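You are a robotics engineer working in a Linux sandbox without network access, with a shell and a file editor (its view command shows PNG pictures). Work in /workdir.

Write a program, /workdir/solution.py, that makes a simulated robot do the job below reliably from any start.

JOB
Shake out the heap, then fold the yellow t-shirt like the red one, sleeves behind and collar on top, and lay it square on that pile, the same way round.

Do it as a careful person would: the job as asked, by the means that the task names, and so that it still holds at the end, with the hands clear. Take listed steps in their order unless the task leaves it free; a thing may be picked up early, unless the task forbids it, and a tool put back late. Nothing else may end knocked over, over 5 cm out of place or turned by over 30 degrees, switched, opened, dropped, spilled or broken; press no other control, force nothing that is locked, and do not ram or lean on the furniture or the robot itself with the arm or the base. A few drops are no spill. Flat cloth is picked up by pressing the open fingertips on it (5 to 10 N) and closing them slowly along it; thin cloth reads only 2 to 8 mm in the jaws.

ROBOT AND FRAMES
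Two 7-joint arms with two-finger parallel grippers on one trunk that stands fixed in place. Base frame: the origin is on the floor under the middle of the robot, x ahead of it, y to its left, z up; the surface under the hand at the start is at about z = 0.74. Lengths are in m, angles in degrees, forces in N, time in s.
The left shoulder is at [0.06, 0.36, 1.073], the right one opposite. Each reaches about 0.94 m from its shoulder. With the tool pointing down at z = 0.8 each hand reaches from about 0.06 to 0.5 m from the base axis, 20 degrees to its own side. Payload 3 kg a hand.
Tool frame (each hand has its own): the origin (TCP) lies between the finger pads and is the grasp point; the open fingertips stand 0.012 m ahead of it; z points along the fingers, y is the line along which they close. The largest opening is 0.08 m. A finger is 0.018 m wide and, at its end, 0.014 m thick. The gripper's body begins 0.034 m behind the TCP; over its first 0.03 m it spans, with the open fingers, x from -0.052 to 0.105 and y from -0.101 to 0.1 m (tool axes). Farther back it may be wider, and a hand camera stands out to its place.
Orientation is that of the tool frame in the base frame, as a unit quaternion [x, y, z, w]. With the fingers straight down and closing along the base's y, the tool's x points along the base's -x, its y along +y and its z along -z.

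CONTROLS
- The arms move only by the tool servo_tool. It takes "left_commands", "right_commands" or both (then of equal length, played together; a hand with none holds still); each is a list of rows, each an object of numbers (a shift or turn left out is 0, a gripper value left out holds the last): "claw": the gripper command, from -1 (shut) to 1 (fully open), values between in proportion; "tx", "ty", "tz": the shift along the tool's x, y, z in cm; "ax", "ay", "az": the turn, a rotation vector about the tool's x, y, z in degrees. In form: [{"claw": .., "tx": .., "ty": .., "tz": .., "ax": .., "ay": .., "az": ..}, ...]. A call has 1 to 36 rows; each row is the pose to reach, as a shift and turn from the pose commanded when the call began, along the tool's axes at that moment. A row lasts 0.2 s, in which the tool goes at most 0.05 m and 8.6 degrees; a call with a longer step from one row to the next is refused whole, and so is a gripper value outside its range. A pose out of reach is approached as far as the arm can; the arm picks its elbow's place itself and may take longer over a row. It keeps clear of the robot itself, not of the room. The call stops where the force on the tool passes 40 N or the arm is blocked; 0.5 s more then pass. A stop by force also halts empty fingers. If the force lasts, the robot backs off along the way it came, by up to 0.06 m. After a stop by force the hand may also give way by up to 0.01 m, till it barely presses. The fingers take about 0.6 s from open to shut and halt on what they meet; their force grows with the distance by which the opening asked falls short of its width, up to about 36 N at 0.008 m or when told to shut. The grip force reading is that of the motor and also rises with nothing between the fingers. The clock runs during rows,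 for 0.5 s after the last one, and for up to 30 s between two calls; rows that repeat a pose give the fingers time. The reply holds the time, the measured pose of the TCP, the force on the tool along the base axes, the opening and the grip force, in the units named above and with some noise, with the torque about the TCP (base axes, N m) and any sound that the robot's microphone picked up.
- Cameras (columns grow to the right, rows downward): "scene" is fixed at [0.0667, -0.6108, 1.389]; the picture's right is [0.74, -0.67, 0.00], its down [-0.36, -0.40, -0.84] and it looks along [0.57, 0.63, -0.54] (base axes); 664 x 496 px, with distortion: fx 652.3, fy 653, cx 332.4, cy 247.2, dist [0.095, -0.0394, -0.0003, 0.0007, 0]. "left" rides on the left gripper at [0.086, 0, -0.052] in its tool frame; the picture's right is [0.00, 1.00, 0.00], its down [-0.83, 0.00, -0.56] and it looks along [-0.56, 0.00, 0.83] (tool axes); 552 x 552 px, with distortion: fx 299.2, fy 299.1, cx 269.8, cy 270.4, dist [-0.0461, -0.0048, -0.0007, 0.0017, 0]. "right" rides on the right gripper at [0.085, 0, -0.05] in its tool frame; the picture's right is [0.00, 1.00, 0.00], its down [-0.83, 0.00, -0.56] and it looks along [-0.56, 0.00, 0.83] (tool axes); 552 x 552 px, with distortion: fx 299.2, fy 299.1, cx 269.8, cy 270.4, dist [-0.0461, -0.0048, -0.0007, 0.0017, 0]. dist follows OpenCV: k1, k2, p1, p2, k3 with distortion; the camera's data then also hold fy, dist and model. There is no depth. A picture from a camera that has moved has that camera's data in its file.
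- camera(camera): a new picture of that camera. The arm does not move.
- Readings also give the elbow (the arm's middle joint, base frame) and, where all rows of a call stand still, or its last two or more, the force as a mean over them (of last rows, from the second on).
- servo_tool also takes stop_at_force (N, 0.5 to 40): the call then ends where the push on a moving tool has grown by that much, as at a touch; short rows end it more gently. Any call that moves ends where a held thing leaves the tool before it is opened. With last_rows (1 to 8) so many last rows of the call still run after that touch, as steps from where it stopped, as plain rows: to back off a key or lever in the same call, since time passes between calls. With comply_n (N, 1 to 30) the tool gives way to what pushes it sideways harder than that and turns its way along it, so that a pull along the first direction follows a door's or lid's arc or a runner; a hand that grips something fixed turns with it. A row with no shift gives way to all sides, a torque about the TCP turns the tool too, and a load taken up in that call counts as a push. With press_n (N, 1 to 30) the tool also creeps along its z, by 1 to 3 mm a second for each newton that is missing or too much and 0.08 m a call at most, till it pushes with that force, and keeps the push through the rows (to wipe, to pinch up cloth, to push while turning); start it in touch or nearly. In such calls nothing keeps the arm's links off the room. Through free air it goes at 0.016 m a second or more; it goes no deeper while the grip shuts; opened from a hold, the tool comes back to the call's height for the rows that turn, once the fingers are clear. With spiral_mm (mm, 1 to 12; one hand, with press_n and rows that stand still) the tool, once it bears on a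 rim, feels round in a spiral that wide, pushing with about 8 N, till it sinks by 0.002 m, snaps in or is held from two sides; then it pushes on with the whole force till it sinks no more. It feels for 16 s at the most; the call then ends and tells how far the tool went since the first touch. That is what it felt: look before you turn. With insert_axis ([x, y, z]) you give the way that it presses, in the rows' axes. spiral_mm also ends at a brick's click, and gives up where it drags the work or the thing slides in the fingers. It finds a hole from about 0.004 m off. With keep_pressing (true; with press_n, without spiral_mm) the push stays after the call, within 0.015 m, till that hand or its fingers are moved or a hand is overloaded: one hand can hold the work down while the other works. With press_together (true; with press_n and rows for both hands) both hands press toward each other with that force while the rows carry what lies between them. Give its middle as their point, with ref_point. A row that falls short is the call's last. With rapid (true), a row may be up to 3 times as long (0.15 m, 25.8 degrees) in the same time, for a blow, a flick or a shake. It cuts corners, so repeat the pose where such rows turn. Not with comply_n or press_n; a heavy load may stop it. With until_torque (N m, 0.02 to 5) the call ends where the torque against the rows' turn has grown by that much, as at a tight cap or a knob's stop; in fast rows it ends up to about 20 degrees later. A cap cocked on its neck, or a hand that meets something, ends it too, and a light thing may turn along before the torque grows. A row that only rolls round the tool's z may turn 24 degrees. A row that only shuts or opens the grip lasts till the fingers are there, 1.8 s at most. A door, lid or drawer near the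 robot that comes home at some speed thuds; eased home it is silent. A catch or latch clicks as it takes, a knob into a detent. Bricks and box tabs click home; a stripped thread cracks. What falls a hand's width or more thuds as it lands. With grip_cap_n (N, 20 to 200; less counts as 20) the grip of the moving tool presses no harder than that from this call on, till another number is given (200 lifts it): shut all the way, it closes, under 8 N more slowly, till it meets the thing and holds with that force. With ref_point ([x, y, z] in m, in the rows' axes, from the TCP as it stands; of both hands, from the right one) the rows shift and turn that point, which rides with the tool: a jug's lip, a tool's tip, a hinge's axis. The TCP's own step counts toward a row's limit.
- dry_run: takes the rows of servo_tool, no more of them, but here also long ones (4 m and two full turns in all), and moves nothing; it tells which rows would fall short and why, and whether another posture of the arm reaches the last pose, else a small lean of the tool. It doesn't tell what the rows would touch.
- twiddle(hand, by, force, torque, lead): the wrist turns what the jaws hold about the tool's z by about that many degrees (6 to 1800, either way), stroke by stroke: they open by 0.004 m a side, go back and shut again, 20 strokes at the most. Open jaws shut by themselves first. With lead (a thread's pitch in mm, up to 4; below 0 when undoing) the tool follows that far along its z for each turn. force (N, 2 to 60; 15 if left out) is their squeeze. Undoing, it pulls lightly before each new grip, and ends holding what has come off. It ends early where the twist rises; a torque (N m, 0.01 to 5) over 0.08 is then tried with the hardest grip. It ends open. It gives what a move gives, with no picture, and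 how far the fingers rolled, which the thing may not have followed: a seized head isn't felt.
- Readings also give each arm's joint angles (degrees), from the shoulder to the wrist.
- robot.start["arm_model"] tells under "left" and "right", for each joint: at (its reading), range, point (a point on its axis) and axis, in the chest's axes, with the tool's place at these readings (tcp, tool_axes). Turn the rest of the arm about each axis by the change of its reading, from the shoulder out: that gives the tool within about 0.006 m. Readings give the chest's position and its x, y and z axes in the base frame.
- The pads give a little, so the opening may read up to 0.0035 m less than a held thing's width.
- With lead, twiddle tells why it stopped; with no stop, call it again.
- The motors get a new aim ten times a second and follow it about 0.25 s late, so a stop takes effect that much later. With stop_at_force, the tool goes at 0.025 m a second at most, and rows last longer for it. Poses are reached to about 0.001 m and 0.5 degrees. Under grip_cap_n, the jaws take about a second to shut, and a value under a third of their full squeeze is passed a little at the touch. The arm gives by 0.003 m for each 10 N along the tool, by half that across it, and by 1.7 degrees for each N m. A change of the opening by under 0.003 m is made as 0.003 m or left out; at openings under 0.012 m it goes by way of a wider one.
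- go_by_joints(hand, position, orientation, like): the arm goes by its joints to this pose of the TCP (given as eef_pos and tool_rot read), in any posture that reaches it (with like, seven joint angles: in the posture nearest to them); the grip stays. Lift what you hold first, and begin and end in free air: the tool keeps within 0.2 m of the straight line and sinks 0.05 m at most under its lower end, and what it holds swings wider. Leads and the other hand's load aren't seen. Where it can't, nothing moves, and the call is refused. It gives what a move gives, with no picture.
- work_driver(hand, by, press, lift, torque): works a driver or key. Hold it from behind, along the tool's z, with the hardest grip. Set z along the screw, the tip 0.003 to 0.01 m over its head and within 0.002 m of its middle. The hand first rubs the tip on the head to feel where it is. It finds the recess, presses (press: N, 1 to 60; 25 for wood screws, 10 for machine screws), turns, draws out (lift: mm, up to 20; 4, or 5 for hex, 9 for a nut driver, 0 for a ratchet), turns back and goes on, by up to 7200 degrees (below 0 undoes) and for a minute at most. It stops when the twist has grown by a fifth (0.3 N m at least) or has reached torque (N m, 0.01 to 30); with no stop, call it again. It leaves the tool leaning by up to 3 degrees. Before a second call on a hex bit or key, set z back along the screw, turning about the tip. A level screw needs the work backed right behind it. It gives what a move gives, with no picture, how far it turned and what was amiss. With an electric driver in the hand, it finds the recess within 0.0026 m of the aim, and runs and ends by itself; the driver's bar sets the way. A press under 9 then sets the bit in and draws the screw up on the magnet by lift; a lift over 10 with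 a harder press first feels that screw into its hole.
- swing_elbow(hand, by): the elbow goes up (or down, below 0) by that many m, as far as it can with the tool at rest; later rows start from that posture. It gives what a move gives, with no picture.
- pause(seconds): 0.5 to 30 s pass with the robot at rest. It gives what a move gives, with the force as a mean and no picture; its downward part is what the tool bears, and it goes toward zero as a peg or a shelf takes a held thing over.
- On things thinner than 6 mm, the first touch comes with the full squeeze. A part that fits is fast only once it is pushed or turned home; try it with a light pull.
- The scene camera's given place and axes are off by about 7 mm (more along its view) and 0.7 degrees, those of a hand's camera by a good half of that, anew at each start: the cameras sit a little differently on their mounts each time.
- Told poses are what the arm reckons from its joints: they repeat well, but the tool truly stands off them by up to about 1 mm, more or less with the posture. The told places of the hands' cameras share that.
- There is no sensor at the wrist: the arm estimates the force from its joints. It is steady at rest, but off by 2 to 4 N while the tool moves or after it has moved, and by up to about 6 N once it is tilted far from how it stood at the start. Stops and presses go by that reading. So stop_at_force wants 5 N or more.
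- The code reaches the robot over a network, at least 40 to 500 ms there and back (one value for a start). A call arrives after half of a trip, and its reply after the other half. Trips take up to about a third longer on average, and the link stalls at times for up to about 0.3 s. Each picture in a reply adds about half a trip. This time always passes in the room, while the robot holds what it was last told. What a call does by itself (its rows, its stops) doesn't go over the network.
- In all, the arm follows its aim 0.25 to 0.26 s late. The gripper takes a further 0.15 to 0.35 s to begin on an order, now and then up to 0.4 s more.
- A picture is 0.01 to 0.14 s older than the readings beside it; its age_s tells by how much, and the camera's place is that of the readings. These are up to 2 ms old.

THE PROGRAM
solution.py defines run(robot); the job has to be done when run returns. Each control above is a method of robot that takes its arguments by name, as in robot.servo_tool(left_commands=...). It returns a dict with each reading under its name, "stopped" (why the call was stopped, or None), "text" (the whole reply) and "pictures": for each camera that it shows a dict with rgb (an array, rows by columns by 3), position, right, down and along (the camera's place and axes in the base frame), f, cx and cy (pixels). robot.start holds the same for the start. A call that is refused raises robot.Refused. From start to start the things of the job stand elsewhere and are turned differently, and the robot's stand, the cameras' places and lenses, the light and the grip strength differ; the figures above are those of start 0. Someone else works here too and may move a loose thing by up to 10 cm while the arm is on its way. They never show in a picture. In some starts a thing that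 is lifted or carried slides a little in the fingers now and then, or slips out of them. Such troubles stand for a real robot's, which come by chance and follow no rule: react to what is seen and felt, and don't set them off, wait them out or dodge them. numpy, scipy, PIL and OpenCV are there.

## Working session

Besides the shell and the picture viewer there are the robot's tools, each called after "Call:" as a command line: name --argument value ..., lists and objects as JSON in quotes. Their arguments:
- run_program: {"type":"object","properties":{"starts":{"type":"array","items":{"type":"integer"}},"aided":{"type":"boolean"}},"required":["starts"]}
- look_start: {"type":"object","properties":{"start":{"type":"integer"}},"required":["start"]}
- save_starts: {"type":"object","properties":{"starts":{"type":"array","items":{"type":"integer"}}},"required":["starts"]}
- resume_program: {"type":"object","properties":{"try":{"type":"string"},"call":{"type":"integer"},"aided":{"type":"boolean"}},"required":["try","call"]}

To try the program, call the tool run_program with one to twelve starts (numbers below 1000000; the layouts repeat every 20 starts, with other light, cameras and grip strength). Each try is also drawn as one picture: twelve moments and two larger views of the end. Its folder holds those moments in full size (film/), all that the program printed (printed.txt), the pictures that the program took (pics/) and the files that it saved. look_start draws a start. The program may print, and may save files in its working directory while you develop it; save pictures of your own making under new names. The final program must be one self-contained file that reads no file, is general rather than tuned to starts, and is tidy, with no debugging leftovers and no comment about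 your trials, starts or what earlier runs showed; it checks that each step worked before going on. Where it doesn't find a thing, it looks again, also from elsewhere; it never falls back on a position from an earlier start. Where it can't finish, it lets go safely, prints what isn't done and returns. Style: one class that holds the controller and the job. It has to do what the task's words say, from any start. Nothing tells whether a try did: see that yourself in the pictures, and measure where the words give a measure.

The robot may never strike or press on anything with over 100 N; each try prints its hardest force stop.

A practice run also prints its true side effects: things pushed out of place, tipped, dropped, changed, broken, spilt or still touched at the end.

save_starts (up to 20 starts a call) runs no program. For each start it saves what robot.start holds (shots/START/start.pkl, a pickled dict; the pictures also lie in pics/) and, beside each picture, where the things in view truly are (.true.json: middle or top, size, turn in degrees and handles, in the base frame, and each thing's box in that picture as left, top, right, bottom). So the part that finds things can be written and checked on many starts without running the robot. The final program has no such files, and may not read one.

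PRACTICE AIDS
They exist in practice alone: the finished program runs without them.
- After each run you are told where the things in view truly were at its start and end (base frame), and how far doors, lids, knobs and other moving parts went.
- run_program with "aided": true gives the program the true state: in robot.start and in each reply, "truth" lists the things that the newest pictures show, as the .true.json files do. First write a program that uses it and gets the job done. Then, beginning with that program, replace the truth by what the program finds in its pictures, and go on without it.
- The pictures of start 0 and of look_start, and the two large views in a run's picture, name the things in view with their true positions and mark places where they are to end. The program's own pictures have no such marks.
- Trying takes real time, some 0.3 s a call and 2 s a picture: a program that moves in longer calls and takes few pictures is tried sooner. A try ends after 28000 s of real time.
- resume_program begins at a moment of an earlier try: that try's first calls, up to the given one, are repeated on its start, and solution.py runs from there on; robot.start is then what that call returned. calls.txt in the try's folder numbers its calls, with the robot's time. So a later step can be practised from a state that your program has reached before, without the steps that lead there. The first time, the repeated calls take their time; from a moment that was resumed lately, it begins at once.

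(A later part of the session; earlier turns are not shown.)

```bash
cd /workdir; ls; ls dev runs | head -100
```

```text
dev
pics
runs
shots
solution.py
start0
dev:
b.sh
core.py
exp.py
geo.py
lib.py
mk.sh
mock.py
mont.py
om.py
prim.py
wrap.py

runs:
002_start1
003_start0
004_start0
004_start16
004_start2
004_start5
005_start0
005_start1
005_start10
005_start11
005_start2
005_start3
005_start4
005_start5
005_start6
005_start7
005_start8
005_start9
006_start0
007_start0
007_start1
007_start10
007_start17
007_start19
007_start2
007_start3
007_start4
007_start5
007_start6
007_start7
007_start8
008_start0
009_start0
010_start0
011_start0
012_start0
013_start0
014_start0
015_start0
016_start0
017_start0
018_start15
018_start19
018_start3
018_start8
019_start15
019_start19
019_start8
```

```bash
cd /workdir; cat dev/core.py; cat dev/wrap.py; cat dev/b.sh
```

```text
import cv2
import numpy as np
from scipy.spatial.transform import Rotation

HANDS = ("left", "right")
SIDE = {"left": 1.0, "right": -1.0}
TABLE_Z = 0.74
CELL = 0.002                    # m per cell of the top-down map
MAP_X, MAP_Y = (0.16, 1.04), (-0.86, 0.50)
OPEN, SHUT = 1.0, -1.0


def unit(v):
    return np.asarray(v, float) / max(np.linalg.norm(v), 1e-9)


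def across(v):
    """The plane vector v turned a quarter turn to the left."""
    return np.array([-v[1], v[0]])


def heading(v):
    return float(np.degrees(np.arctan2(v[1], v[0])))


def direction(degrees):
    return np.array([np.cos(np.radians(degrees)), np.sin(np.radians(degrees))])


def wrap(degrees, about=0.0, period=360.0):
    return (degrees - about + period / 2) % period - period / 2 + about


class Trouble(Exception):
    """A step did not go as planned."""


class ShirtFolder:
    def __init__(self, robot):
        self.robot = robot
        self.state = dict(robot.start)
        self.shoulder = {h: np.array(robot.start["chest position"]) + robot.start["arm_model"][h]["point"][0]
                         for h in HANDS}
        self.yaw = {h: 0.0 for h in HANDS}
        self.lean = {h: np.zeros(2) for h in HANDS}
        xs = np.arange(*MAP_X, CELL)
        ys = np.arange(*MAP_Y, CELL)
        self.grid = np.stack(np.meshgrid(xs, ys, indexing="ij"), -1)

    # ------------------------------------------------------------------ motion

    @staticmethod
    def attitude(yaw, lean):
        """Fingers down, turned by yaw about the vertical, their tips then leant along the plane vector lean (degrees)."""
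        return (Rotation.from_rotvec([lean[1], -lean[0], 0.0], degrees=True)
                * Rotation.from_euler("z", yaw, degrees=True) * Rotation.from_quat([0, 1, 0, 0]))

    def place(self, hand):
        return np.array(self.state[hand + "_eef_pos"])

    def gap(self, hand):
        return self.state[hand + "_finger_gap"]

    @staticmethod
    def claw(opening):
        return opening / 0.04 - 1.0

    def stretch_of(self, hand, point, lean=(0.0, 0.0)):
        """Distance from the shoulder to the wrist's centre for a tool pose."""
        axis = self.attitude(0.0, lean).apply([0, 0, 1])
        arm = np.asarray(point) - 0.207 * axis - self.shoulder[hand]
        along = arm @ axis
        return float(np.hypot(along, np.linalg.norm(arm - along * axis) - 0.088))

    def reaches(self, hand, point, lean=(0.0, 0.0)):
        return self.stretch_of(hand, point, lean) < 0.705

    def lean_to_reach(self, hand, point, most=40.0):
        """The least outward lean of the tool with which the hand gets to the point."""
        out = unit(np.asarray(point[:2]) - self.shoulder[hand][:2])
        for angle in np.arange(0.0, most, 2.0):
            if self.reaches(hand, point, angle * out):
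                return angle * out
        return most * out

    def move(self, step=0.11, settle=1, **ways):
        """Lead the hands together through waypoints (dicts with any of at, yaw, lean and claw)."""
        options = {key: ways.pop(key) for key in list(ways) if key not in HANDS}
        ways = {h: w if isinstance(w, list) else [w] for h, w in ways.items()}
        turn = min(22.0, 160.0 * step) if step <= 0.05 else 22.0
        now = {h: np.r_[self.place(h), self.yaw[h], self.lean[h]] for h in ways}
        paths = {h: [] for h in ways}
        for k in range(max(map(len, ways.values()))):
            goal, claw = {}, {}
            for h, way in ways.items():
                point = way[min(k, len(way) - 1)]
                goal[h] = np.r_[point.get("at", now[h][:3]), point.get("yaw", now[h][3]), point.get("lean", now[h][4:])]
                claw[h] = point.get("claw")
            count = max(1, *(int(np.ceil(max(np.linalg.norm(goal[h][:3] - now[h][:3]) / step,
                                             np.linalg.norm(goal[h][3:] - now[h][3:]) / turn))) for h in ways))
            for h in ways:
                paths[h] += [(now[h] + (goal[h] - now[h]) * i / count, claw[h]) for i in range(1, count + 1)]
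            now = goal
        if step > 0.05:
            options["rapid"] = True
        for h in ways:
            paths[h] += [(now[h], None)] * settle
        total = len(next(iter(paths.values())))
        for first in range(0, total, 36):
            if not self.play({h: path[first:first + 36] for h, path in paths.items()}, **options):
                return False
        return True

    def play(self, paths, **options):
        """One servo call through poses given in the base frame; tells whether it ran to its end."""
        commands = {}
        for h, path in paths.items():
            back = Rotation.from_quat(self.state[h + "_tool_rot"]).inv()
            rows = []
            for pose, claw in path:
                shift = back.apply(pose[:3] - self.place(h)) * 100.0
                turn = (back * self.attitude(pose[3], pose[4:])).as_rotvec(degrees=True)
                row = dict(zip(("tx", "ty", "tz", "ax", "ay", "az"), map(float, [*shift, *turn])))
                if claw is not None:
                    row["claw"] = float(claw)
                rows.append(row)
            commands[h + "_commands"] = rows
        reply = self.robot.servo_tool(**commands, **options)
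        self.state.update(reply)
        for h, path in paths.items():
            self.read_attitude(h, path)
        return not reply["stopped"] and "out of reach" not in reply["text"]

    def read_attitude(self, hand, path):
        """Yaw and lean from the measured orientation, the yaw counted on from the nearest pose of the path."""
        measured = Rotation.from_quat(self.state[hand + "_tool_rot"])
        axis = measured.apply([0, 0, 1])
        self.lean[hand] = unit(axis[:2]) * np.degrees(np.arccos(np.clip(-axis[2], -1, 1)))
        yaw = heading((self.attitude(0.0, self.lean[hand]) * Rotation.from_quat([0, 1, 0, 0])).inv()
                      .apply(measured.apply([-1, 0, 0])))
        nearest = min((pose for pose, _ in path[::-1]),
                      key=lambda pose: np.linalg.norm(pose[:3] - self.place(hand)) + abs(wrap(pose[3] - yaw)) / 500)
        self.yaw[hand] = wrap(yaw, nearest[3])

    def go(self, **ways):
        if not self.move(**ways):
            raise Trouble("a move was cut short")

    def rest_pose(self, hand):
        return dict(at=[0.40, 0.42 if hand == "left" else -0.50, 1.10], yaw=-SIDE[hand] * 45.0, lean=(0, 0), claw=OPEN)

    # -------------------------------------------------------------- perception

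    def picture(self, camera):
        return self.robot.camera(camera=camera)["pictures"][camera]

    @staticmethod
    def project(picture, points):
        offset = points - np.asarray(picture["position"])
        depth = np.maximum(offset @ np.asarray(picture["along"]), 1e-3)
        x = offset @ np.asarray(picture["right"]) / depth
        y = offset @ np.asarray(picture["down"]) / depth
        k1, k2, p1, p2, k3 = picture.get("dist", np.zeros(5))
        r2 = np.minimum(x * x + y * y, 3.0)
        radial = 1 + r2 * (k1 + r2 * (k2 + r2 * k3))
        u = picture["f"] * (x * radial + 2 * p1 * x * y + p2 * (r2 + 2 * x * x)) + picture["cx"]
        v = picture.get("fy", picture["f"]) * (y * radial + p1 * (r2 + 2 * y * y) + 2 * p2 * x * y) + picture["cy"]
        return u.astype(np.float32), v.astype(np.float32)

    def top_view(self, picture, height=0.005, grid=None):
        """The picture laid onto the level plane that far over the table; black where it shows nothing."""
        grid = self.grid if grid is None else grid
        points = np.concatenate([grid, np.full(grid.shape[:2] + (1,), TABLE_Z + height)], -1)
        return cv2.remap(picture["rgb"], *self.project(picture, points), cv2.INTER_LINEAR).astype(np.float32)

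    @staticmethod
    def colours(view):
        """Masks of the green mat and of yellow and red cloth."""
        r, g, b = np.moveaxis(cv2.GaussianBlur(view, (0, 0), 0.6) + 1.0, -1, 0)
        lit = r + g + b > 60
        return dict(green=lit & (g > 1.1 * r) & (g > 0.9 * b),
                    yellow=lit & (r > 0.97 * g) & (g > 0.58 * r) & (b < 0.62 * g),
                    red=lit & (g < 0.55 * r) & (b > 0.6 * g) & (b < 0.7 * r))

    @staticmethod
    def largest(mask, opening=3):
        """The largest connected piece of a mask, without holes."""
        mask = cv2.morphologyEx(mask.astype(np.uint8), cv2.MORPH_OPEN, np.ones((opening, opening), np.uint8))
        outlines, _ = cv2.findContours(mask, cv2.RETR_EXTERNAL, cv2.CHAIN_APPROX_NONE)
        piece = np.zeros_like(mask)
        if outlines:
            cv2.drawContours(piece, [max(outlines, key=cv2.contourArea)], -1, 1, -1)
        return piece.astype(bool)

    def outline(self, mask):
        """Points along the rim of a mask, in the base frame."""
        outlines, _ = cv2.findContours(mask.astype(np.uint8), cv2.RETR_EXTERNAL, cv2.CHAIN_APPROX_NONE)
        cells = max(outlines, key=len)[:, 0]
        return self.grid[cells[:, 1], cells[:, 0]]

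    def overview(self, middle=(0.56, -0.10)):
        """A picture from high over the table, the other hand out of the way."""
        self.go(right=dict(at=[middle[0] - 0.01, middle[1], 1.23], yaw=0.0, lean=(-22, 0), claw=OPEN),
                left=self.rest_pose("left"))
        return self.picture("right")

    def survey(self):
        """Find the free part of the table."""
        picture = self.overview((0.52, -0.14))
        masks = self.colours(self.top_view(picture, 0.0))
        mat = self.largest(masks["green"], 5)
        x, y = self.grid[..., 0], self.grid[..., 1]
        middle = np.median(self.grid[mat], axis=0)
        columns = np.abs(y[0] - middle[1] - 0.05) < 0.12
        rows = np.abs(x[:, 0] - middle[0] + 0.05) < 0.12
        self.near = float(np.median(np.where(mat, x, np.inf).min(0)[columns]))
        self.far = float(np.median(np.where(mat, x, -np.inf).max(0)[columns]))
        self.left = float(np.median(np.where(mat, y, -np.inf).max(1)[rows]))
        red = self.largest(self.colours(self.top_view(picture, 0.04))["red"], 5)
        self.right = float(y[red].max()) + 0.02
        self.middle = (self.left + self.right) / 2
        self.on_table = (x > self.near + 0.002) & (x < self.far - 0.01) & (y < self.left - 0.002)

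    def see_shirt(self):
        """The top view of the table and the shirt's mask in it."""
        view = self.top_view(self.overview((min(self.near + 0.24, 0.57), min(self.middle, -0.10))))
        mask = self.largest(self.colours(view)["yellow"] & self.on_table & (self.grid[..., 1] > self.right - 0.1))
        if mask.sum() * CELL ** 2 < 0.01:
            raise Trouble("the yellow shirt is not in sight")
        return view, mask

    # ---------------------------------------------------------------- gripping

    def pinch(self, grips, opening=0.04, top=0.02):
        """Press the open fingertips on the cloth and shut them. grips: hand -> (point, yaw)."""
        claw = self.claw(opening)
        lean = {h: self.lean_to_reach(h, [*point, TABLE_Z + 0.014], 24.0) for h, (point, _) in grips.items()}
        ways = {h: [dict(at=[*point, TABLE_Z + 0.15], yaw=yaw, lean=lean[h], claw=claw),
                    dict(at=[*point, TABLE_Z + 0.08]), dict(at=[*point, TABLE_Z + 0.012 + top])]
                for h, (point, yaw) in grips.items()}
        self.go(**ways)
        rows = [dict(claw=claw)] * 7
        rows += [dict(claw=claw + (SHUT - claw) * min(1.0, (i + 1) / 5), tx=0.03 * (-1) ** i, az=0.3 * (-1) ** i)
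                 for i in range(8)]
        self.state.update(self.robot.servo_tool(**{h + "_commands": rows for h in grips}, press_n=8))
        return all(self.gap(h) > 0.001 for h in grips)

    def let_go(self, hands, opening=0.04, rise=0.10):
        claw = self.claw(opening)
        self.move(step=0.05, settle=0, **{h: [dict(at=self.place(h) + [0, 0, z], claw=claw)
                                              for z in (0.001, 0.002, 0.003, 0.004, 0.02, rise)] for h in hands})

    # ---------------------------------------------------------------- spreading

    def pair_way(self, x, z, span, lean=0.0):
        """Waypoints of both hands holding a line across the table."""
        way = {}
        for h in HANDS:
            at = [x, self.middle + SIDE[h] * span / 2, z]
            need = self.lean_to_reach(h, at)
            way[h] = dict(at=at, yaw=-SIDE[h] * 90.0, lean=need if need.any() else (lean, 0.0))
        return way

    def pair_move(self, stations, span, **options):
        ways = [self.pair_way(x, z, span) for x, z in stations]
        return self.move(**{h: [way[h] for way in ways] for h in HANDS}, **options)

    def spread(self, a, b, outward, known_span=None):
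        """Take the cloth at two points, pull it taut, shake it and lay it down dragging."""
        a, b = (a, b) if a[1] > b[1] else (b, a)
        turn = heading(a - b) - 90.0
        if not self.pinch({"left": (a, turn - 90.0), "right": (b, turn + 90.0)}):
            self.let_go(HANDS)
            return None
        span = float(np.linalg.norm(a - b))
        x, z = self.near + 0.2, TABLE_Z + 0.43
        way = self.pair_way(x, z, span - 0.005)
        self.go(step=0.08, settle=0, **{h: [dict(at=self.place(h) + [0, 0, 0.1]), way[h]] for h in HANDS})
        self.pair_move([(x, z)], 0.54, step=0.01, settle=0, stop_at_force=5)
        span = float(self.place("left")[1] - self.place("right")[1]) - 0.008
        self.pair_move([(x, z + 0.08), (x, z - 0.03), (x, z + 0.08), (x, z - 0.03), (x, z + 0.02)], span, step=0.14, settle=0)
        if outward:
            end = min(self.near + 0.42, 0.75)
            stations = [(self.near - 0.06, z - 0.02), (self.near - 0.06, z - 0.10), (end - 0.10, TABLE_Z + 0.07)]
        else:
            end = self.near + 0.05
            stations = [(self.near + 0.43, z), (self.near + 0.42, z - 0.06), (end + 0.07, TABLE_Z + 0.07)]
        self.pair_move(stations + [(end, TABLE_Z + 0.03)], span, step=0.07)
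        held = [self.place(h)[:2] for h in HANDS]
        self.let_go(HANDS)
        return held

    def corners(self, mask, scale=0.025):
        """Convex corners of the outline as (point, inward direction, sharpness from 0 to 1)."""
        rim = self.outline(mask)
        step = int(scale / CELL)
        before, after = np.roll(rim, step, 0) - rim, np.roll(rim, -step, 0) - rim
        inward = (before / np.linalg.norm(before, axis=1)[:, None] + after / np.linalg.norm(after, axis=1)[:, None]) / 2
        sharp = np.linalg.norm(inward, axis=1)
        cells = np.round((rim + 0.008 * inward / (sharp[:, None] + 1e-9) - self.grid[0, 0]) / CELL).astype(int)
        sharp = sharp * mask[cells[:, 0], cells[:, 1]]
        found = []
        for i in np.argsort(-sharp):
            if sharp[i] > 0.25 and all(np.linalg.norm(rim[i] - other[0]) > 0.03 for other in found):
                found.append((rim[i], unit(inward[i]), float(sharp[i])))
        return found

import time, pickle, traceback
LOG = open('log.txt', 'w')
def log(*a): print(*a, file=LOG, flush=True)
class Proxy:
    def __init__(s, r):
        s.r = r; s.start = r.start; s.Refused = r.Refused; s.t0 = time.time(); s.truth = r.start.get('truth'); s.n = 0; s.shots = []
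    def shirt(s):
        for o in (s.truth or []):
            if 'yellow' in o['name']: return o
    def __getattr__(s, name):
        def f(**k):
            import inspect
            who = [fr.function for fr in inspect.stack(0)[1:7] if fr.function not in ('play', 'move', 'go', 'picture', 'pair_move', 'run', '<module>')][:2]
            rep = getattr(s.r, name)(**k); s.n += 1
            if rep.get('truth'): s.truth = rep['truth']
            if name == 'camera':
                c = k['camera']; o = s.shirt()
                s.shots.append(dict(n=s.n, cam=c, who=who, pic={a: b for a, b in rep['pictures'][c].items() if a != 'rgb'}, truth=s.truth))
                pickle.dump(s.shots, open('shots.pkl', 'wb'))
                log(s.n, 'CAM', c, who, *([o['lies_open'], 'top', o['top_z'], o['own_corners'], o['neck']] if o else []))
            elif 'time' in rep:
                odd = [l[:150] for l in rep['text'].split('\n') if any(w in l for w in ('reach', 'sound', 'short', 'left the', 'thud'))]
                log(s.n, '/'.join(who), f"t={rep['time']} r={time.time()-s.t0:.0f}", *[f"{h[0].upper()}{np.round(rep[h+'_eef_pos'],3).tolist()} F{rep[h+'_contact_force']} g{rep[h+'_finger_gap']*1000:.1f}".replace(', ', ',') for h in HANDS if name != 'servo_tool' or h + '_commands' in k], (rep['stopped'] or '')[:330], *odd)
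            return rep
        return f

def begin(robot):
    """Controller for a fresh or resumed try."""
    st = robot.start
    if 'arm_model' not in st:
        st['arm_model'] = {h: dict(point=[[0.06, 0.36 * SIDE[h], 0.0]]) for h in HANDS}
    st.setdefault('chest position', [0, 0, 1.073])
    px = Proxy(robot); f = ShirtFolder(px)
    for h in HANDS:
        f.read_attitude(h, [(np.r_[f.place(h), -SIDE[h] * 60.0, 0, 0], None)])
    return px, f
#!/bin/bash
cat /workdir/dev/core.py /workdir/dev/wrap.py - > /workdir/solution.py
```

```bash
cd /workdir; cat dev/prim.py; cat dev/exp.py; cat dev/mock.py; cat dev/geo.py dev/om.py
```

```text
def edge_pinch(f, grips, opening=0.035, inset=0.03, top=0.016, base=TABLE_Z, force=8):
    """grips: hand -> (edge point, inward direction, yaw, lean or None)"""
    claw=f.claw(opening); ways={}
    for h,(e,w,yaw,lean) in grips.items():
        p=e+w*(inset-opening/2)
        if lean is None: lean=f.lean_to_reach(h,[*p,base+0.014],24.0)
        ways[h]=[dict(at=[*p,base+0.12],yaw=yaw,lean=lean,claw=claw),dict(at=[*p,base+0.06]),dict(at=[*p,base+0.012+top])]
    f.go(**ways)
    cmd={}
    for h,(e,w,yaw,lean) in grips.items():
        d=Rotation.from_quat(f.state[h+'_tool_rot']).inv().apply([*w,0])*(opening/2-0.002)*100
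        rows=[dict(claw=claw)]*(5 if top<0.02 else 8)
        for i in range(8):
            s=float(np.clip(i/5,0,1))
            rows.append(dict(claw=claw+(SHUT-claw)*min(1,(i+1)/5),tx=d[0]*s+0.03*(-1)**i,ty=d[1]*s,az=0.3*(-1)**i))
        cmd[h+'_commands']=rows
    f.state.update(f.robot.servo_tool(**cmd,press_n=force))

def flap(f,jobs,inset=0.03,spy=None,wipe=0.04,rise=0.85,end=0.012,step=0.03,top=0.016):
    """jobs: hand -> (edge, target, yaw, lean)"""
    W={h:unit(t-e) for h,(e,t,yaw,lean) in jobs.items()}
    edge_pinch(f,{h:(e,W[h],yaw,lean) for h,(e,t,yaw,lean) in jobs.items()},inset=inset,top=top)
    ways={}
    for h,(e,t,yaw,lean) in jobs.items():
        w=W[h]; a=e+w*inset; b=t-w*inset; r=np.linalg.norm(b-a)/2; c=(a+b)/2
        ways[h]=[]
        for ang in (30,60,90,120,150,180):
            p=c-w*r*np.cos(np.radians(ang))
            at=[*p,TABLE_Z+0.016+end*ang/180+rise*r*np.sin(np.radians(ang))]
            ways[h].append(dict(at=at,lean=f.lean_to_reach(h,at) if lean is None else lean))
    f.go(step=step,**ways)
    if spy: f.picture(spy)
    cl=f.claw(0.03); ways={}
    for h in jobs:
        p=f.place(h); w=W[h]
        ways[h]=[dict(at=p+[0,0,z],claw=cl) for z in (0.001,0.002,0.003)]+[dict(at=p+[*(w*wipe/2),0.003]),dict(at=p+[*(w*wipe),0.008]),dict(at=p+[*(w*(wipe+0.01)),0.05]),dict(at=p+[*(w*(wipe+0.01)),0.12])]
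    f.go(step=0.05,settle=0,**ways)
def slide(f,c0,h0,c1,h1,side,lean):
    """side=+1: push toward +v"""
    way=[]
    def pose(c,h,gap,z):
        v=across(direction(h))*side
        tip=c-v*(0.0945+0.009*np.cos(np.radians(lean))+gap)
        at=np.r_[tip-v*0.012*np.sin(np.radians(lean)),z+0.012*np.cos(np.radians(lean))+0.009*np.sin(np.radians(lean))]
        return dict(at=at,yaw=h-side*90.0,lean=v*lean,claw=OPEN)
    f.go(right=[pose(c0,h0,0.03,0.92),pose(c0,h0,0.03,0.80)],settle=0)
    f.go(step=0.02,right=[pose(c0,h0,0.03,0.746),pose(c0,h0,0.0,0.746)],settle=0)
    f.go(step=0.012,right=[pose(c1,h1,0.0,0.746)])
    f.picture('left')
    f.go(step=0.05,right=[pose(c1,h1,0.04,0.76),pose(c1,h1,0.06,0.92)])
def pile(f,pic):
    m=f.colours(f.top_view(pic,0.04)); m=f.largest(m['red']|(m['yellow']&False),5)
    (cx,cy),(a,b),ang=cv2.minAreaRect(f.outline(m).astype('f4'))
    log('pile',cx,cy,a,b,ang)
    return np.array([cx,cy]),wrap(ang,0,90)
def slide(f,poses,side,lean,step=0.012,z=0.747,spy=None):
    """side=+1: push toward +v; poses: [(centre, heading)]"""
    def pose(c,h,gap,z):
        v=across(direction(h))*side
        tip=c-v*(0.0945+0.009*np.cos(np.radians(lean))+gap)
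        at=np.r_[tip-v*0.012*np.sin(np.radians(lean)),z+0.012*np.cos(np.radians(lean))+0.009*np.sin(np.radians(lean))]
        return dict(at=at,yaw=h-side*90.0,lean=v*lean,claw=OPEN)
    poses=[(np.array(c),h) for c,h in poses]
    f.go(right=[pose(*poses[0],0.035,0.92),pose(*poses[0],0.035,0.80)],settle=0)
    f.go(step=0.02,right=[pose(*poses[0],0.035,z),pose(*poses[0],0.01,z)],settle=0)
    ok=f.move(step=step,right=[pose(*p,0.0,z) for p in poses[1:]])
    if spy: f.picture(spy)
    if not ok: raise Trouble('push')
    f.go(step=0.05,right=[pose(*poses[-1],0.04,0.76),pose(*poses[-1],0.06,0.92)])
def course(c0,h0,c1,h1,n=12):
    """Poses from one place to another, moving always square to the side: a cubic x(y)."""
    from scipy.interpolate import CubicHermiteSpline
    (a,ha),(b,hb)=sorted([(tuple(c0),h0),(tuple(c1),h1)],key=lambda q:q[0][1])
    x=CubicHermiteSpline([a[1],b[1]],[a[0],b[0]],-np.tan(np.radians([ha,hb])))
    return [((float(x(y)),y),-np.degrees(np.arctan(float(x(y,1))))) for y in np.linspace(c0[1],c1[1],n)]
def push(f,C,H,dist,side,lean,z,rise,step,limit):
    v=across(direction(H))*side
    def pose(s,z):
        tip=C+v*(s-0.0945-0.009*np.cos(np.radians(lean)))
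        return dict(at=np.r_[tip-v*0.012*np.sin(np.radians(lean)),z+0.012*np.cos(np.radians(lean))+0.009*np.sin(np.radians(lean))],yaw=H-side*90.0,lean=v*lean,claw=OPEN)
    f.go(right=[pose(-0.035,0.92),pose(-0.035,0.80)],settle=0)
    f.go(step=0.02,right=[pose(-0.035,z),pose(-0.02,z)],settle=0)
    stops=[]
    for k in range(6):
        opt=dict(stop_at_force=limit) if limit else {}
        if f.move(step=step,right=pose(dist,z+rise),**opt): break
        stops.append(round(float((f.place('right')[:2]-C)@v+0.105),3))
    f.go(step=0.05,right=[pose(dist-0.04,0.76),pose(dist-0.06,0.92)])
    return stops
def run(robot):
    px,f=begin(robot); out=[]
    C=np.array([o for o in px.truth if 'red' in o['name']][0]['centre'][:2])
    f.go(left=f.rest_pose('left'))
    try:
      for lean in (33,15):
        f.go(right=[dict(at=[0.55,-0.36,0.9],yaw=90,lean=(0,-lean),claw=OPEN),dict(at=[0.55,-0.36,0.80]),dict(at=[0.55,-0.36,0.768])])
        f.move(step=0.001,right=dict(at=[0.55,-0.36,0.745]),stop_at_force=6)
        print('touch',lean,f.place('right')[2],f.state['right_contact_force'],'model',0.74+0.012*np.cos(np.radians(lean))+0.009*np.sin(np.radians(lean)))
        f.go(right=dict(at=[0.55,-0.36,0.9]))
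      for lean,z,rise,step,limit in [(33,0.7415,0,0.005,8),(33,0.7455,-0.004,0.005,8),(27,0.742,0,0.005,8),(33,0.7455,0,0.005,8)]:
        r=[]
        for side in (1,-1):
            f.go(right=dict(at=[C[0],C[1],1.10],yaw=0,lean=(-22,0)))
            C,H=pile(f,f.picture('right'))
            r.append(push(f,C,H,0.13,side,lean,z,rise,step,limit))
        print(lean,z,rise,step,limit,r)
    except Trouble as e: print('trouble',e)
"""Kinematic stand-in: checks row limits and reach, shows a fixed top-view texture."""
import sys,pickle,numpy as np,cv2,os
sys.path.insert(0,'/workdir/dev')
import geo
from scipy.spatial.transform import Rotation as R
class Refused(Exception): pass
class Mock:
    Refused=Refused
    def __init__(s,start=0,texture=None):
        s.start=pickle.load(open(f'/workdir/shots/{start}/start.pkl','rb')); s.t=0
        s.p={h:np.array(s.start[h+'_eef_pos']) for h in('left','right')}; s.R={h:R.from_quat(s.start[h+'_tool_rot']) for h in s.p}; s.g={h:0.08 for h in s.p}
        s.tex=geo.ortho(geo.load(texture or '/workdir/runs/005_start3/pics/041_left.png'),0.745,(0.0,1.2),(-1.0,0.6),0.001)
        s.worst=0; s.close=9
    def rep(s,stopped=None,text=''):
        d=dict(stopped=stopped,text=text,time=round(s.t,1),pictures={})
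        for h in s.p: d.update({h+'_eef_pos':s.p[h].tolist(),h+'_tool_rot':s.R[h].as_quat().tolist(),h+'_finger_gap':s.g[h],h+'_contact_force':[0,0,0]})
        return d
    def servo_tool(s,**k):
        hs=[h for h in s.p if h+'_commands' in k]; p0={h:s.p[h].copy() for h in hs}; R0={h:s.R[h] for h in hs}
        n=len(k[hs[0]+'_commands']); assert 1<=n<=36 and all(len(k[h+'_commands'])==n for h in hs)
        f=3 if k.get('rapid') else 1; assert not(k.get('rapid') and 'press_n' in k)
        for i in range(n):
            for h in hs:
                r=k[h+'_commands'][i]
                p=p0[h]+R0[h].apply([r.get(a,0)/100 for a in('tx','ty','tz')]); Q=R0[h]*R.from_rotvec([r.get(a,0) for a in('ax','ay','az')],degrees=True)
                if np.linalg.norm(p-s.p[h])>0.0501*f or np.degrees((s.R[h].inv()*Q).magnitude())>8.6*f: raise Refused(f'long row {i} {p-s.p[h]} {np.degrees((s.R[h].inv()*Q).magnitude())}')
                ax=Q.apply([0,0,1]); arm=p-0.207*ax-[0.06,0.36 if h=='left' else -0.36,1.073]; al=arm@ax
                st=np.hypot(al,np.linalg.norm(arm-al*ax)-0.088); s.worst=max(s.worst,st)
                if st>0.718: print('OUT OF REACH',h,p.round(3),round(st,3)); return s.rep(None,'out of reach')
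                s.p[h]=p; s.R[h]=Q
                if 'claw' in r: assert -1<=r['claw']<=1; s.g[h]=max(0.003,(r['claw']+1)*0.04)
            s.t+=0.2; s.close=min(s.close,np.linalg.norm(s.p['left']-s.p['right']))
            if 'stop_at_force' in k and len(hs)==2 and np.linalg.norm(s.p['left']-s.p['right'])>0.4: return s.rep('force')
        if 'press_n' in k:
            for h in hs: s.p[h][2]=0.756
        s.t+=0.7
        return s.rep()
    def pause(s,seconds): s.t+=seconds; return s.rep()
    def camera(s,camera):
        h=camera if camera in s.R else "left"; Q=s.R[h]
        pic=dict(position=s.p[h]+Q.apply([0.086,0,-0.052]),right=Q.apply([0,1,0]),down=Q.apply([-0.8257,0,-0.5642]),along=Q.apply([-0.5642,0,0.8257]),f=299.2,fy=299.2,cx=270,cy=270,dist=np.zeros(5))
        u,v=np.meshgrid(np.arange(552.),np.arange(552.))
        d=pic['along']+((u-270)/299.2)[...,None]*pic['right']+((v-270)/299.2)[...,None]*pic['down']
        P=pic['position']+d*((0.745-pic['position'][2])/np.minimum(d[...,2],-1e-3))[...,None]
        pic['rgb']=cv2.remap(s.tex,((0.6-P[...,1])*1000).astype('f4'),((1.2-P[...,0])*1000).astype('f4'),cv2.INTER_LINEAR)
        return dict(stopped=None,text='',pictures={camera:pic},truth=[dict(name="red",centre=[0.483,-0.275,0.77],yaw=-90)])
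if __name__=='__main__':
    os.makedirs('/tmp/mock',exist_ok=True); os.chdir('/tmp/mock')
    ns={}; exec(compile(open('/workdir/solution.py').read(),'solution.py','exec'),ns)
    m=Mock(int(sys.argv[1]) if len(sys.argv)>1 else 3,sys.argv[2] if len(sys.argv)>2 else None); ns['run'](m); print('time',m.t,'worst stretch',m.worst,'closest',m.close)
import numpy as np, cv2, pickle, json
from PIL import Image
def project(p, P):
    P=np.asarray(P,float)
    d=P-np.asarray(p['position'])
    x=d@np.asarray(p['right']); y=d@np.asarray(p['down']); z=d@np.asarray(p['along'])
    z=np.where(z>1e-3,z,np.nan)
    x=x/z;y=y/z
    k1,k2,p1,p2,k3=p.get('dist',[0]*5)
    r2=x*x+y*y
    s=1+k1*r2+k2*r2*r2+k3*r2**3
    xd=x*s+2*p1*x*y+p2*(r2+2*x*x); yd=y*s+p1*(r2+2*y*y)+2*p2*x*y
    u=p['f']*xd+p['cx']; v=p.get('fy',p['f'])*yd+p['cy']
    bad=~(r2<2.5)
    return np.where(bad,-1,u),np.where(bad,-1,v)
def ortho(p,z=0.74,xr=(0.1,1.0),yr=(-0.9,0.6),res=0.001):
    xs=np.arange(xr[1],xr[0],-res); ys=np.arange(yr[1],yr[0],-res)
    X,Y=np.meshgrid(xs,ys,indexing='ij')
    u,v=project(p,np.stack([X,Y,np.full_like(X,z)],-1))
    return cv2.remap(p['rgb'],u.astype('f4'),v.astype('f4'),cv2.INTER_CUBIC)
def grid(im,xr,yr,res,step=0.1):
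    im=im.copy()
    for x in np.arange(np.ceil(xr[0]/step)*step,xr[1],step):
        r=int(round((xr[1]-x)/res)); cv2.line(im,(0,r),(im.shape[1],r),(255,255,255),1) if False else None
        cv2.putText(im,f'{x:.1f}',(2,r+4),0,0.4,(255,255,255),1)
        for y in np.arange(np.ceil(yr[0]/step)*step,yr[1],step):
            c=int(round((yr[1]-y)/res)); cv2.drawMarker(im,(c,r),(255,255,255),cv2.MARKER_CROSS,5)
    for y in np.arange(np.ceil(yr[0]/step)*step,yr[1],step):
        c=int(round((yr[1]-y)/res)); cv2.putText(im,f'{y:.1f}',(c-12,12),0,0.4,(255,255,255),1)
    return im
def load(path):
    p=json.load(open(path.replace('.png','.json')))
    p['rgb']=np.array(Image.open(path).convert('RGB'))
    return p
import sys,glob; sys.path.insert(0,'/workdir/dev')
from geo import *
def om(files,cols=3,res=0.00125,xr=(0.28,0.9),yr=(-0.5,0.32),z=0.745,out='/workdir/pics/m.png'):
    ims=[]
    for f in files:
        im=grid(ortho(load(f),z,xr,yr,res),xr,yr,res)
        cv2.putText(im,'/'.join(f.split('/')[-3:]).replace('/pics/',' ')[:-4],(40,im.shape[0]-6),0,0.45,(255,0,255),1); ims.append(im)
    cols=min(cols,len(ims))
    while len(ims)%cols: ims.append(ims[0]*0)
    Image.fromarray(np.vstack([np.hstack(ims[i:i+cols]) for i in range(0,len(ims),cols)])).save(out)
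if __name__=='__main__': om(sys.argv[3:],int(sys.argv[2]),float(sys.argv[1])/1000)
```

```bash
cd /workdir; cat runs/007_start0/log.txt | cut -c1-220; ls runs/007_start0/pics runs/005_start0/pics | grep png; for s in 0 1 2 3 4 5 6 7 8 10 17 19; do echo $s $(grep -c CAM runs/007_start$s/log.txt); done
```

```text
1 overview/survey t=1.6 r=2 L[0.399,0.42,1.1] F[-1.9,1.1,0.2] g80.0 R[0.509,-0.14,1.23] F[-0.7,-1.0,-0.6] g80.0 
2 CAM right ['overview', 'survey'] 0.2 top 0.851 [[0.451, -0.135, 0.741], [0.523, -0.126, 0.741], [0.58, -0.229, 0.741], [0.475, -0.054, 0.741]] [0.614, -0.152, 0.745]
table 0.3220000000000002 0.8880000000000007 0.256000000000001 -0.34599999999999953
3 overview/see_shirt t=2.9 r=5 L[0.401,0.42,1.1] F[-0.8,-0.5,0.4] g80.0 R[0.552,-0.101,1.231] F[-1.0,-0.3,-1.5] g80.0 
4 CAM right ['overview', 'see_shirt'] 0.2 top 0.851 [[0.451, -0.135, 0.741], [0.523, -0.126, 0.741], [0.58, -0.229, 0.741], [0.475, -0.054, 0.741]] [0.614, -0.152, 0.745]
pair [ 0.585 -0.226] [ 0.475 -0.049]
5 pinch/spread t=5.4 r=17 L[0.473,-0.051,0.774] F[0.8,2.7,0.5] g40.1 R[0.584,-0.227,0.772] F[0.1,-2.1,-1.7] g40.1 
6 pinch/spread t=9.7 r=97 L[0.474,-0.052,0.757] F[-3.2,0.6,7.0] g4.0 R[0.587,-0.225,0.755] F[1.4,0.1,8.9] g4.6 
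7 spread t=11.8 r=136 L[0.521,0.056,1.167] F[-1.6,1.3,0.8] g3.2 R[0.521,-0.145,1.165] F[-0.1,-0.9,-2.2] g4.6 
8 spread t=17.8 r=206 L[0.523,0.182,1.17] F[-0.7,1.4,2.0] g2.3 R[0.521,-0.272,1.169] F[-0.2,-0.7,-1.2] g4.6 stopped in row 14 (left hand): the force on the tool changed by as much as was asked; the 
9 spread t=20.2 r=238 L[0.522,0.178,1.189] F[-0.8,0.2,0.2] g2.3 R[0.522,-0.268,1.189] F[-0.5,0.3,-1.4] g4.6 
10 spread t=24.6 r=303 L[0.372,0.178,0.771] F[-0.4,1.5,0.8] g2.3 R[0.371,-0.267,0.772] F[1.3,0.8,-0.8] g4.6 
11 let_go/spread t=26.6 r=324 L[0.372,0.179,0.871] F[-0.8,0.7,0.9] g40.3 R[0.371,-0.268,0.871] F[0.9,-0.1,-2.0] g39.5 
12 overview/see_shirt t=28.5 r=328 L[0.4,0.42,1.1] F[0.8,0.4,1.0] g80.0 R[0.552,-0.101,1.231] F[-1.1,-1.3,-0.9] g79.4 
13 CAM right ['overview', 'see_shirt'] 0.68 top 0.778 [[0.672, 0.089, 0.751], [0.645, -0.228, 0.747], [0.356, -0.263, 0.755], [0.393, 0.181, 0.741]] [0.488, -0.052, 0.754]
pair [0.659 0.078] [ 0.635 -0.21 ]
14 pinch/spread t=30.8 r=335 L[0.66,0.079,0.77] F[0.4,0.6,-0.1] g40.1 R[0.635,-0.209,0.772] F[0.9,1.3,-0.8] g39.5 
15 pinch/spread t=34.3 r=364 L[0.66,0.077,0.755] F[-4.2,1.0,8.5] g7.4 R[0.635,-0.208,0.755] F[-1.6,0.1,7.0] g6.8 
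16 spread t=36.4 r=384 L[0.521,0.096,1.165] F[-1.5,2.3,1.1] g2.7 R[0.522,-0.186,1.166] F[-0.2,-0.8,0.7] g2.5 
17 spread t=38.2 r=397 L[0.522,0.116,1.166] F[-0.8,-1.7,-0.7] g2.7 R[0.523,-0.206,1.167] F[0.4,4.2,-1.1] g2.5 stopped in row 3 (right hand): the force on the tool changed by as much as was asked; the 
18 spread t=39.7 r=409 L[0.523,0.112,1.19] F[-1.1,-1.5,-0.8] g2.7 R[0.523,-0.203,1.19] F[-0.6,1.4,-1.5] g2.5 
19 spread t=43.7 r=442 L[0.741,0.11,0.771] F[-1.1,-0.5,1.6] g2.7 R[0.742,-0.201,0.771] F[-1.1,1.3,-0.3] g2.5 
20 let_go/spread t=45.6 r=453 L[0.741,0.111,0.87] F[-0.9,-1.0,1.4] g39.7 R[0.743,-0.202,0.87] F[-0.7,1.4,-0.8] g39.5 
21 overview/see_shirt t=47.8 r=455 L[0.401,0.421,1.099] F[-1.5,2.0,0.7] g79.6 R[0.552,-0.099,1.231] F[-1.7,-2.0,-0.2] g79.4 
22 CAM right ['overview', 'see_shirt'] 0.93 top 0.767 [[0.759, 0.121, 0.742], [0.766, -0.197, 0.747], [0.405, -0.21, 0.743], [0.405, 0.128, 0.741]] [0.339, -0.053, 0.742]
000_left.png
000_right.png
000_scene.png
011_left.png
000_left.png
000_right.png
000_scene.png
002_right.png
004_right.png
017_right.png
029_right.png
0 4
1 6
2 2
3 2
4 6
5 2
6 2
7 4
8 2
10 2
17 6
19 4
```

View /workdir/start0/pics/000_scene.png

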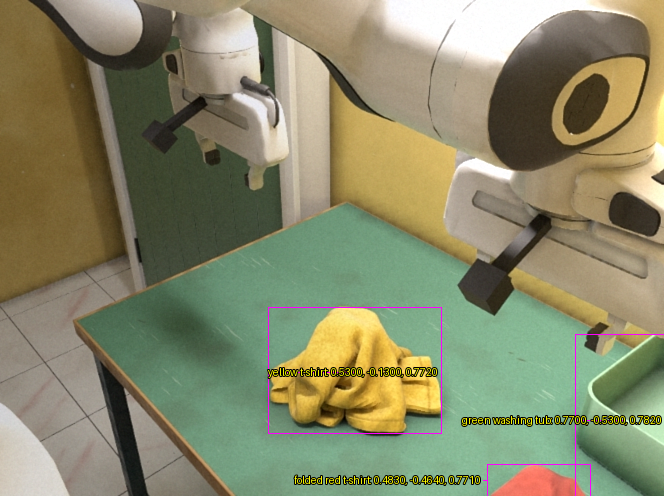

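```bash
cd /workdir; ls runs/007_start*/pics/*_right.png | grep -v 000_ | tr '\n' ' '; python3 dev/om.py 1.5 4 runs/007_start0/pics/004_right.png runs/007_start0/pics/017_right.png runs/007_start0/pics/029_right.png $(ls runs/007_start7/pics/*_right.png | grep -v -e 000_ -e 002_) $(ls runs/007_start1/pics/*_right.png | grep -v -e 000_ -e 002_)  $(ls runs/007_start19/pics/*_right.png | grep -v -e 000_ -e 002_ -e 004_)
```

```text
runs/007_start0/pics/002_right.png runs/007_start0/pics/004_right.png runs/007_start0/pics/017_right.png runs/007_start0/pics/029_right.png runs/007_start1/pics/002_right.png runs/007_start1/pics/004_right.png runs/007_start1/pics/017_right.png runs/007_start1/pics/024_right.png runs/007_start1/pics/036_right.png runs/007_start1/pics/048_right.png runs/007_start10/pics/002_right.png runs/007_start10/pics/004_right.png runs/007_start17/pics/002_right.png runs/007_start17/pics/004_right.png runs/007_start17/pics/017_right.png runs/007_start17/pics/029_right.png runs/007_start17/pics/041_right.png runs/007_start17/pics/053_right.png runs/007_start19/pics/002_right.png runs/007_start19/pics/004_right.png runs/007_start19/pics/017_right.png runs/007_start19/pics/030_right.png runs/007_start2/pics/002_right.png runs/007_start2/pics/004_right.png runs/007_start3/pics/002_right.png runs/007_start3/pics/004_right.png runs/007_start4/pics/002_right.png runs/007_start4/pics/004_right.png runs/007_start4/pics/016_right.png runs/007_start4/pics/029_right.png runs/007_start4/pics/042_right.png runs/007_start4/pics/054_right.png runs/007_start5/pics/002_right.png runs/007_start5/pics/004_right.png runs/007_start6/pics/002_right.png runs/007_start6/pics/004_right.png runs/007_start7/pics/002_right.png runs/007_start7/pics/004_right.png runs/007_start7/pics/017_right.png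 runs/007_start7/pics/030_right.png runs/007_start8/pics/002_right.png runs/007_start8/pics/004_right.png 
```

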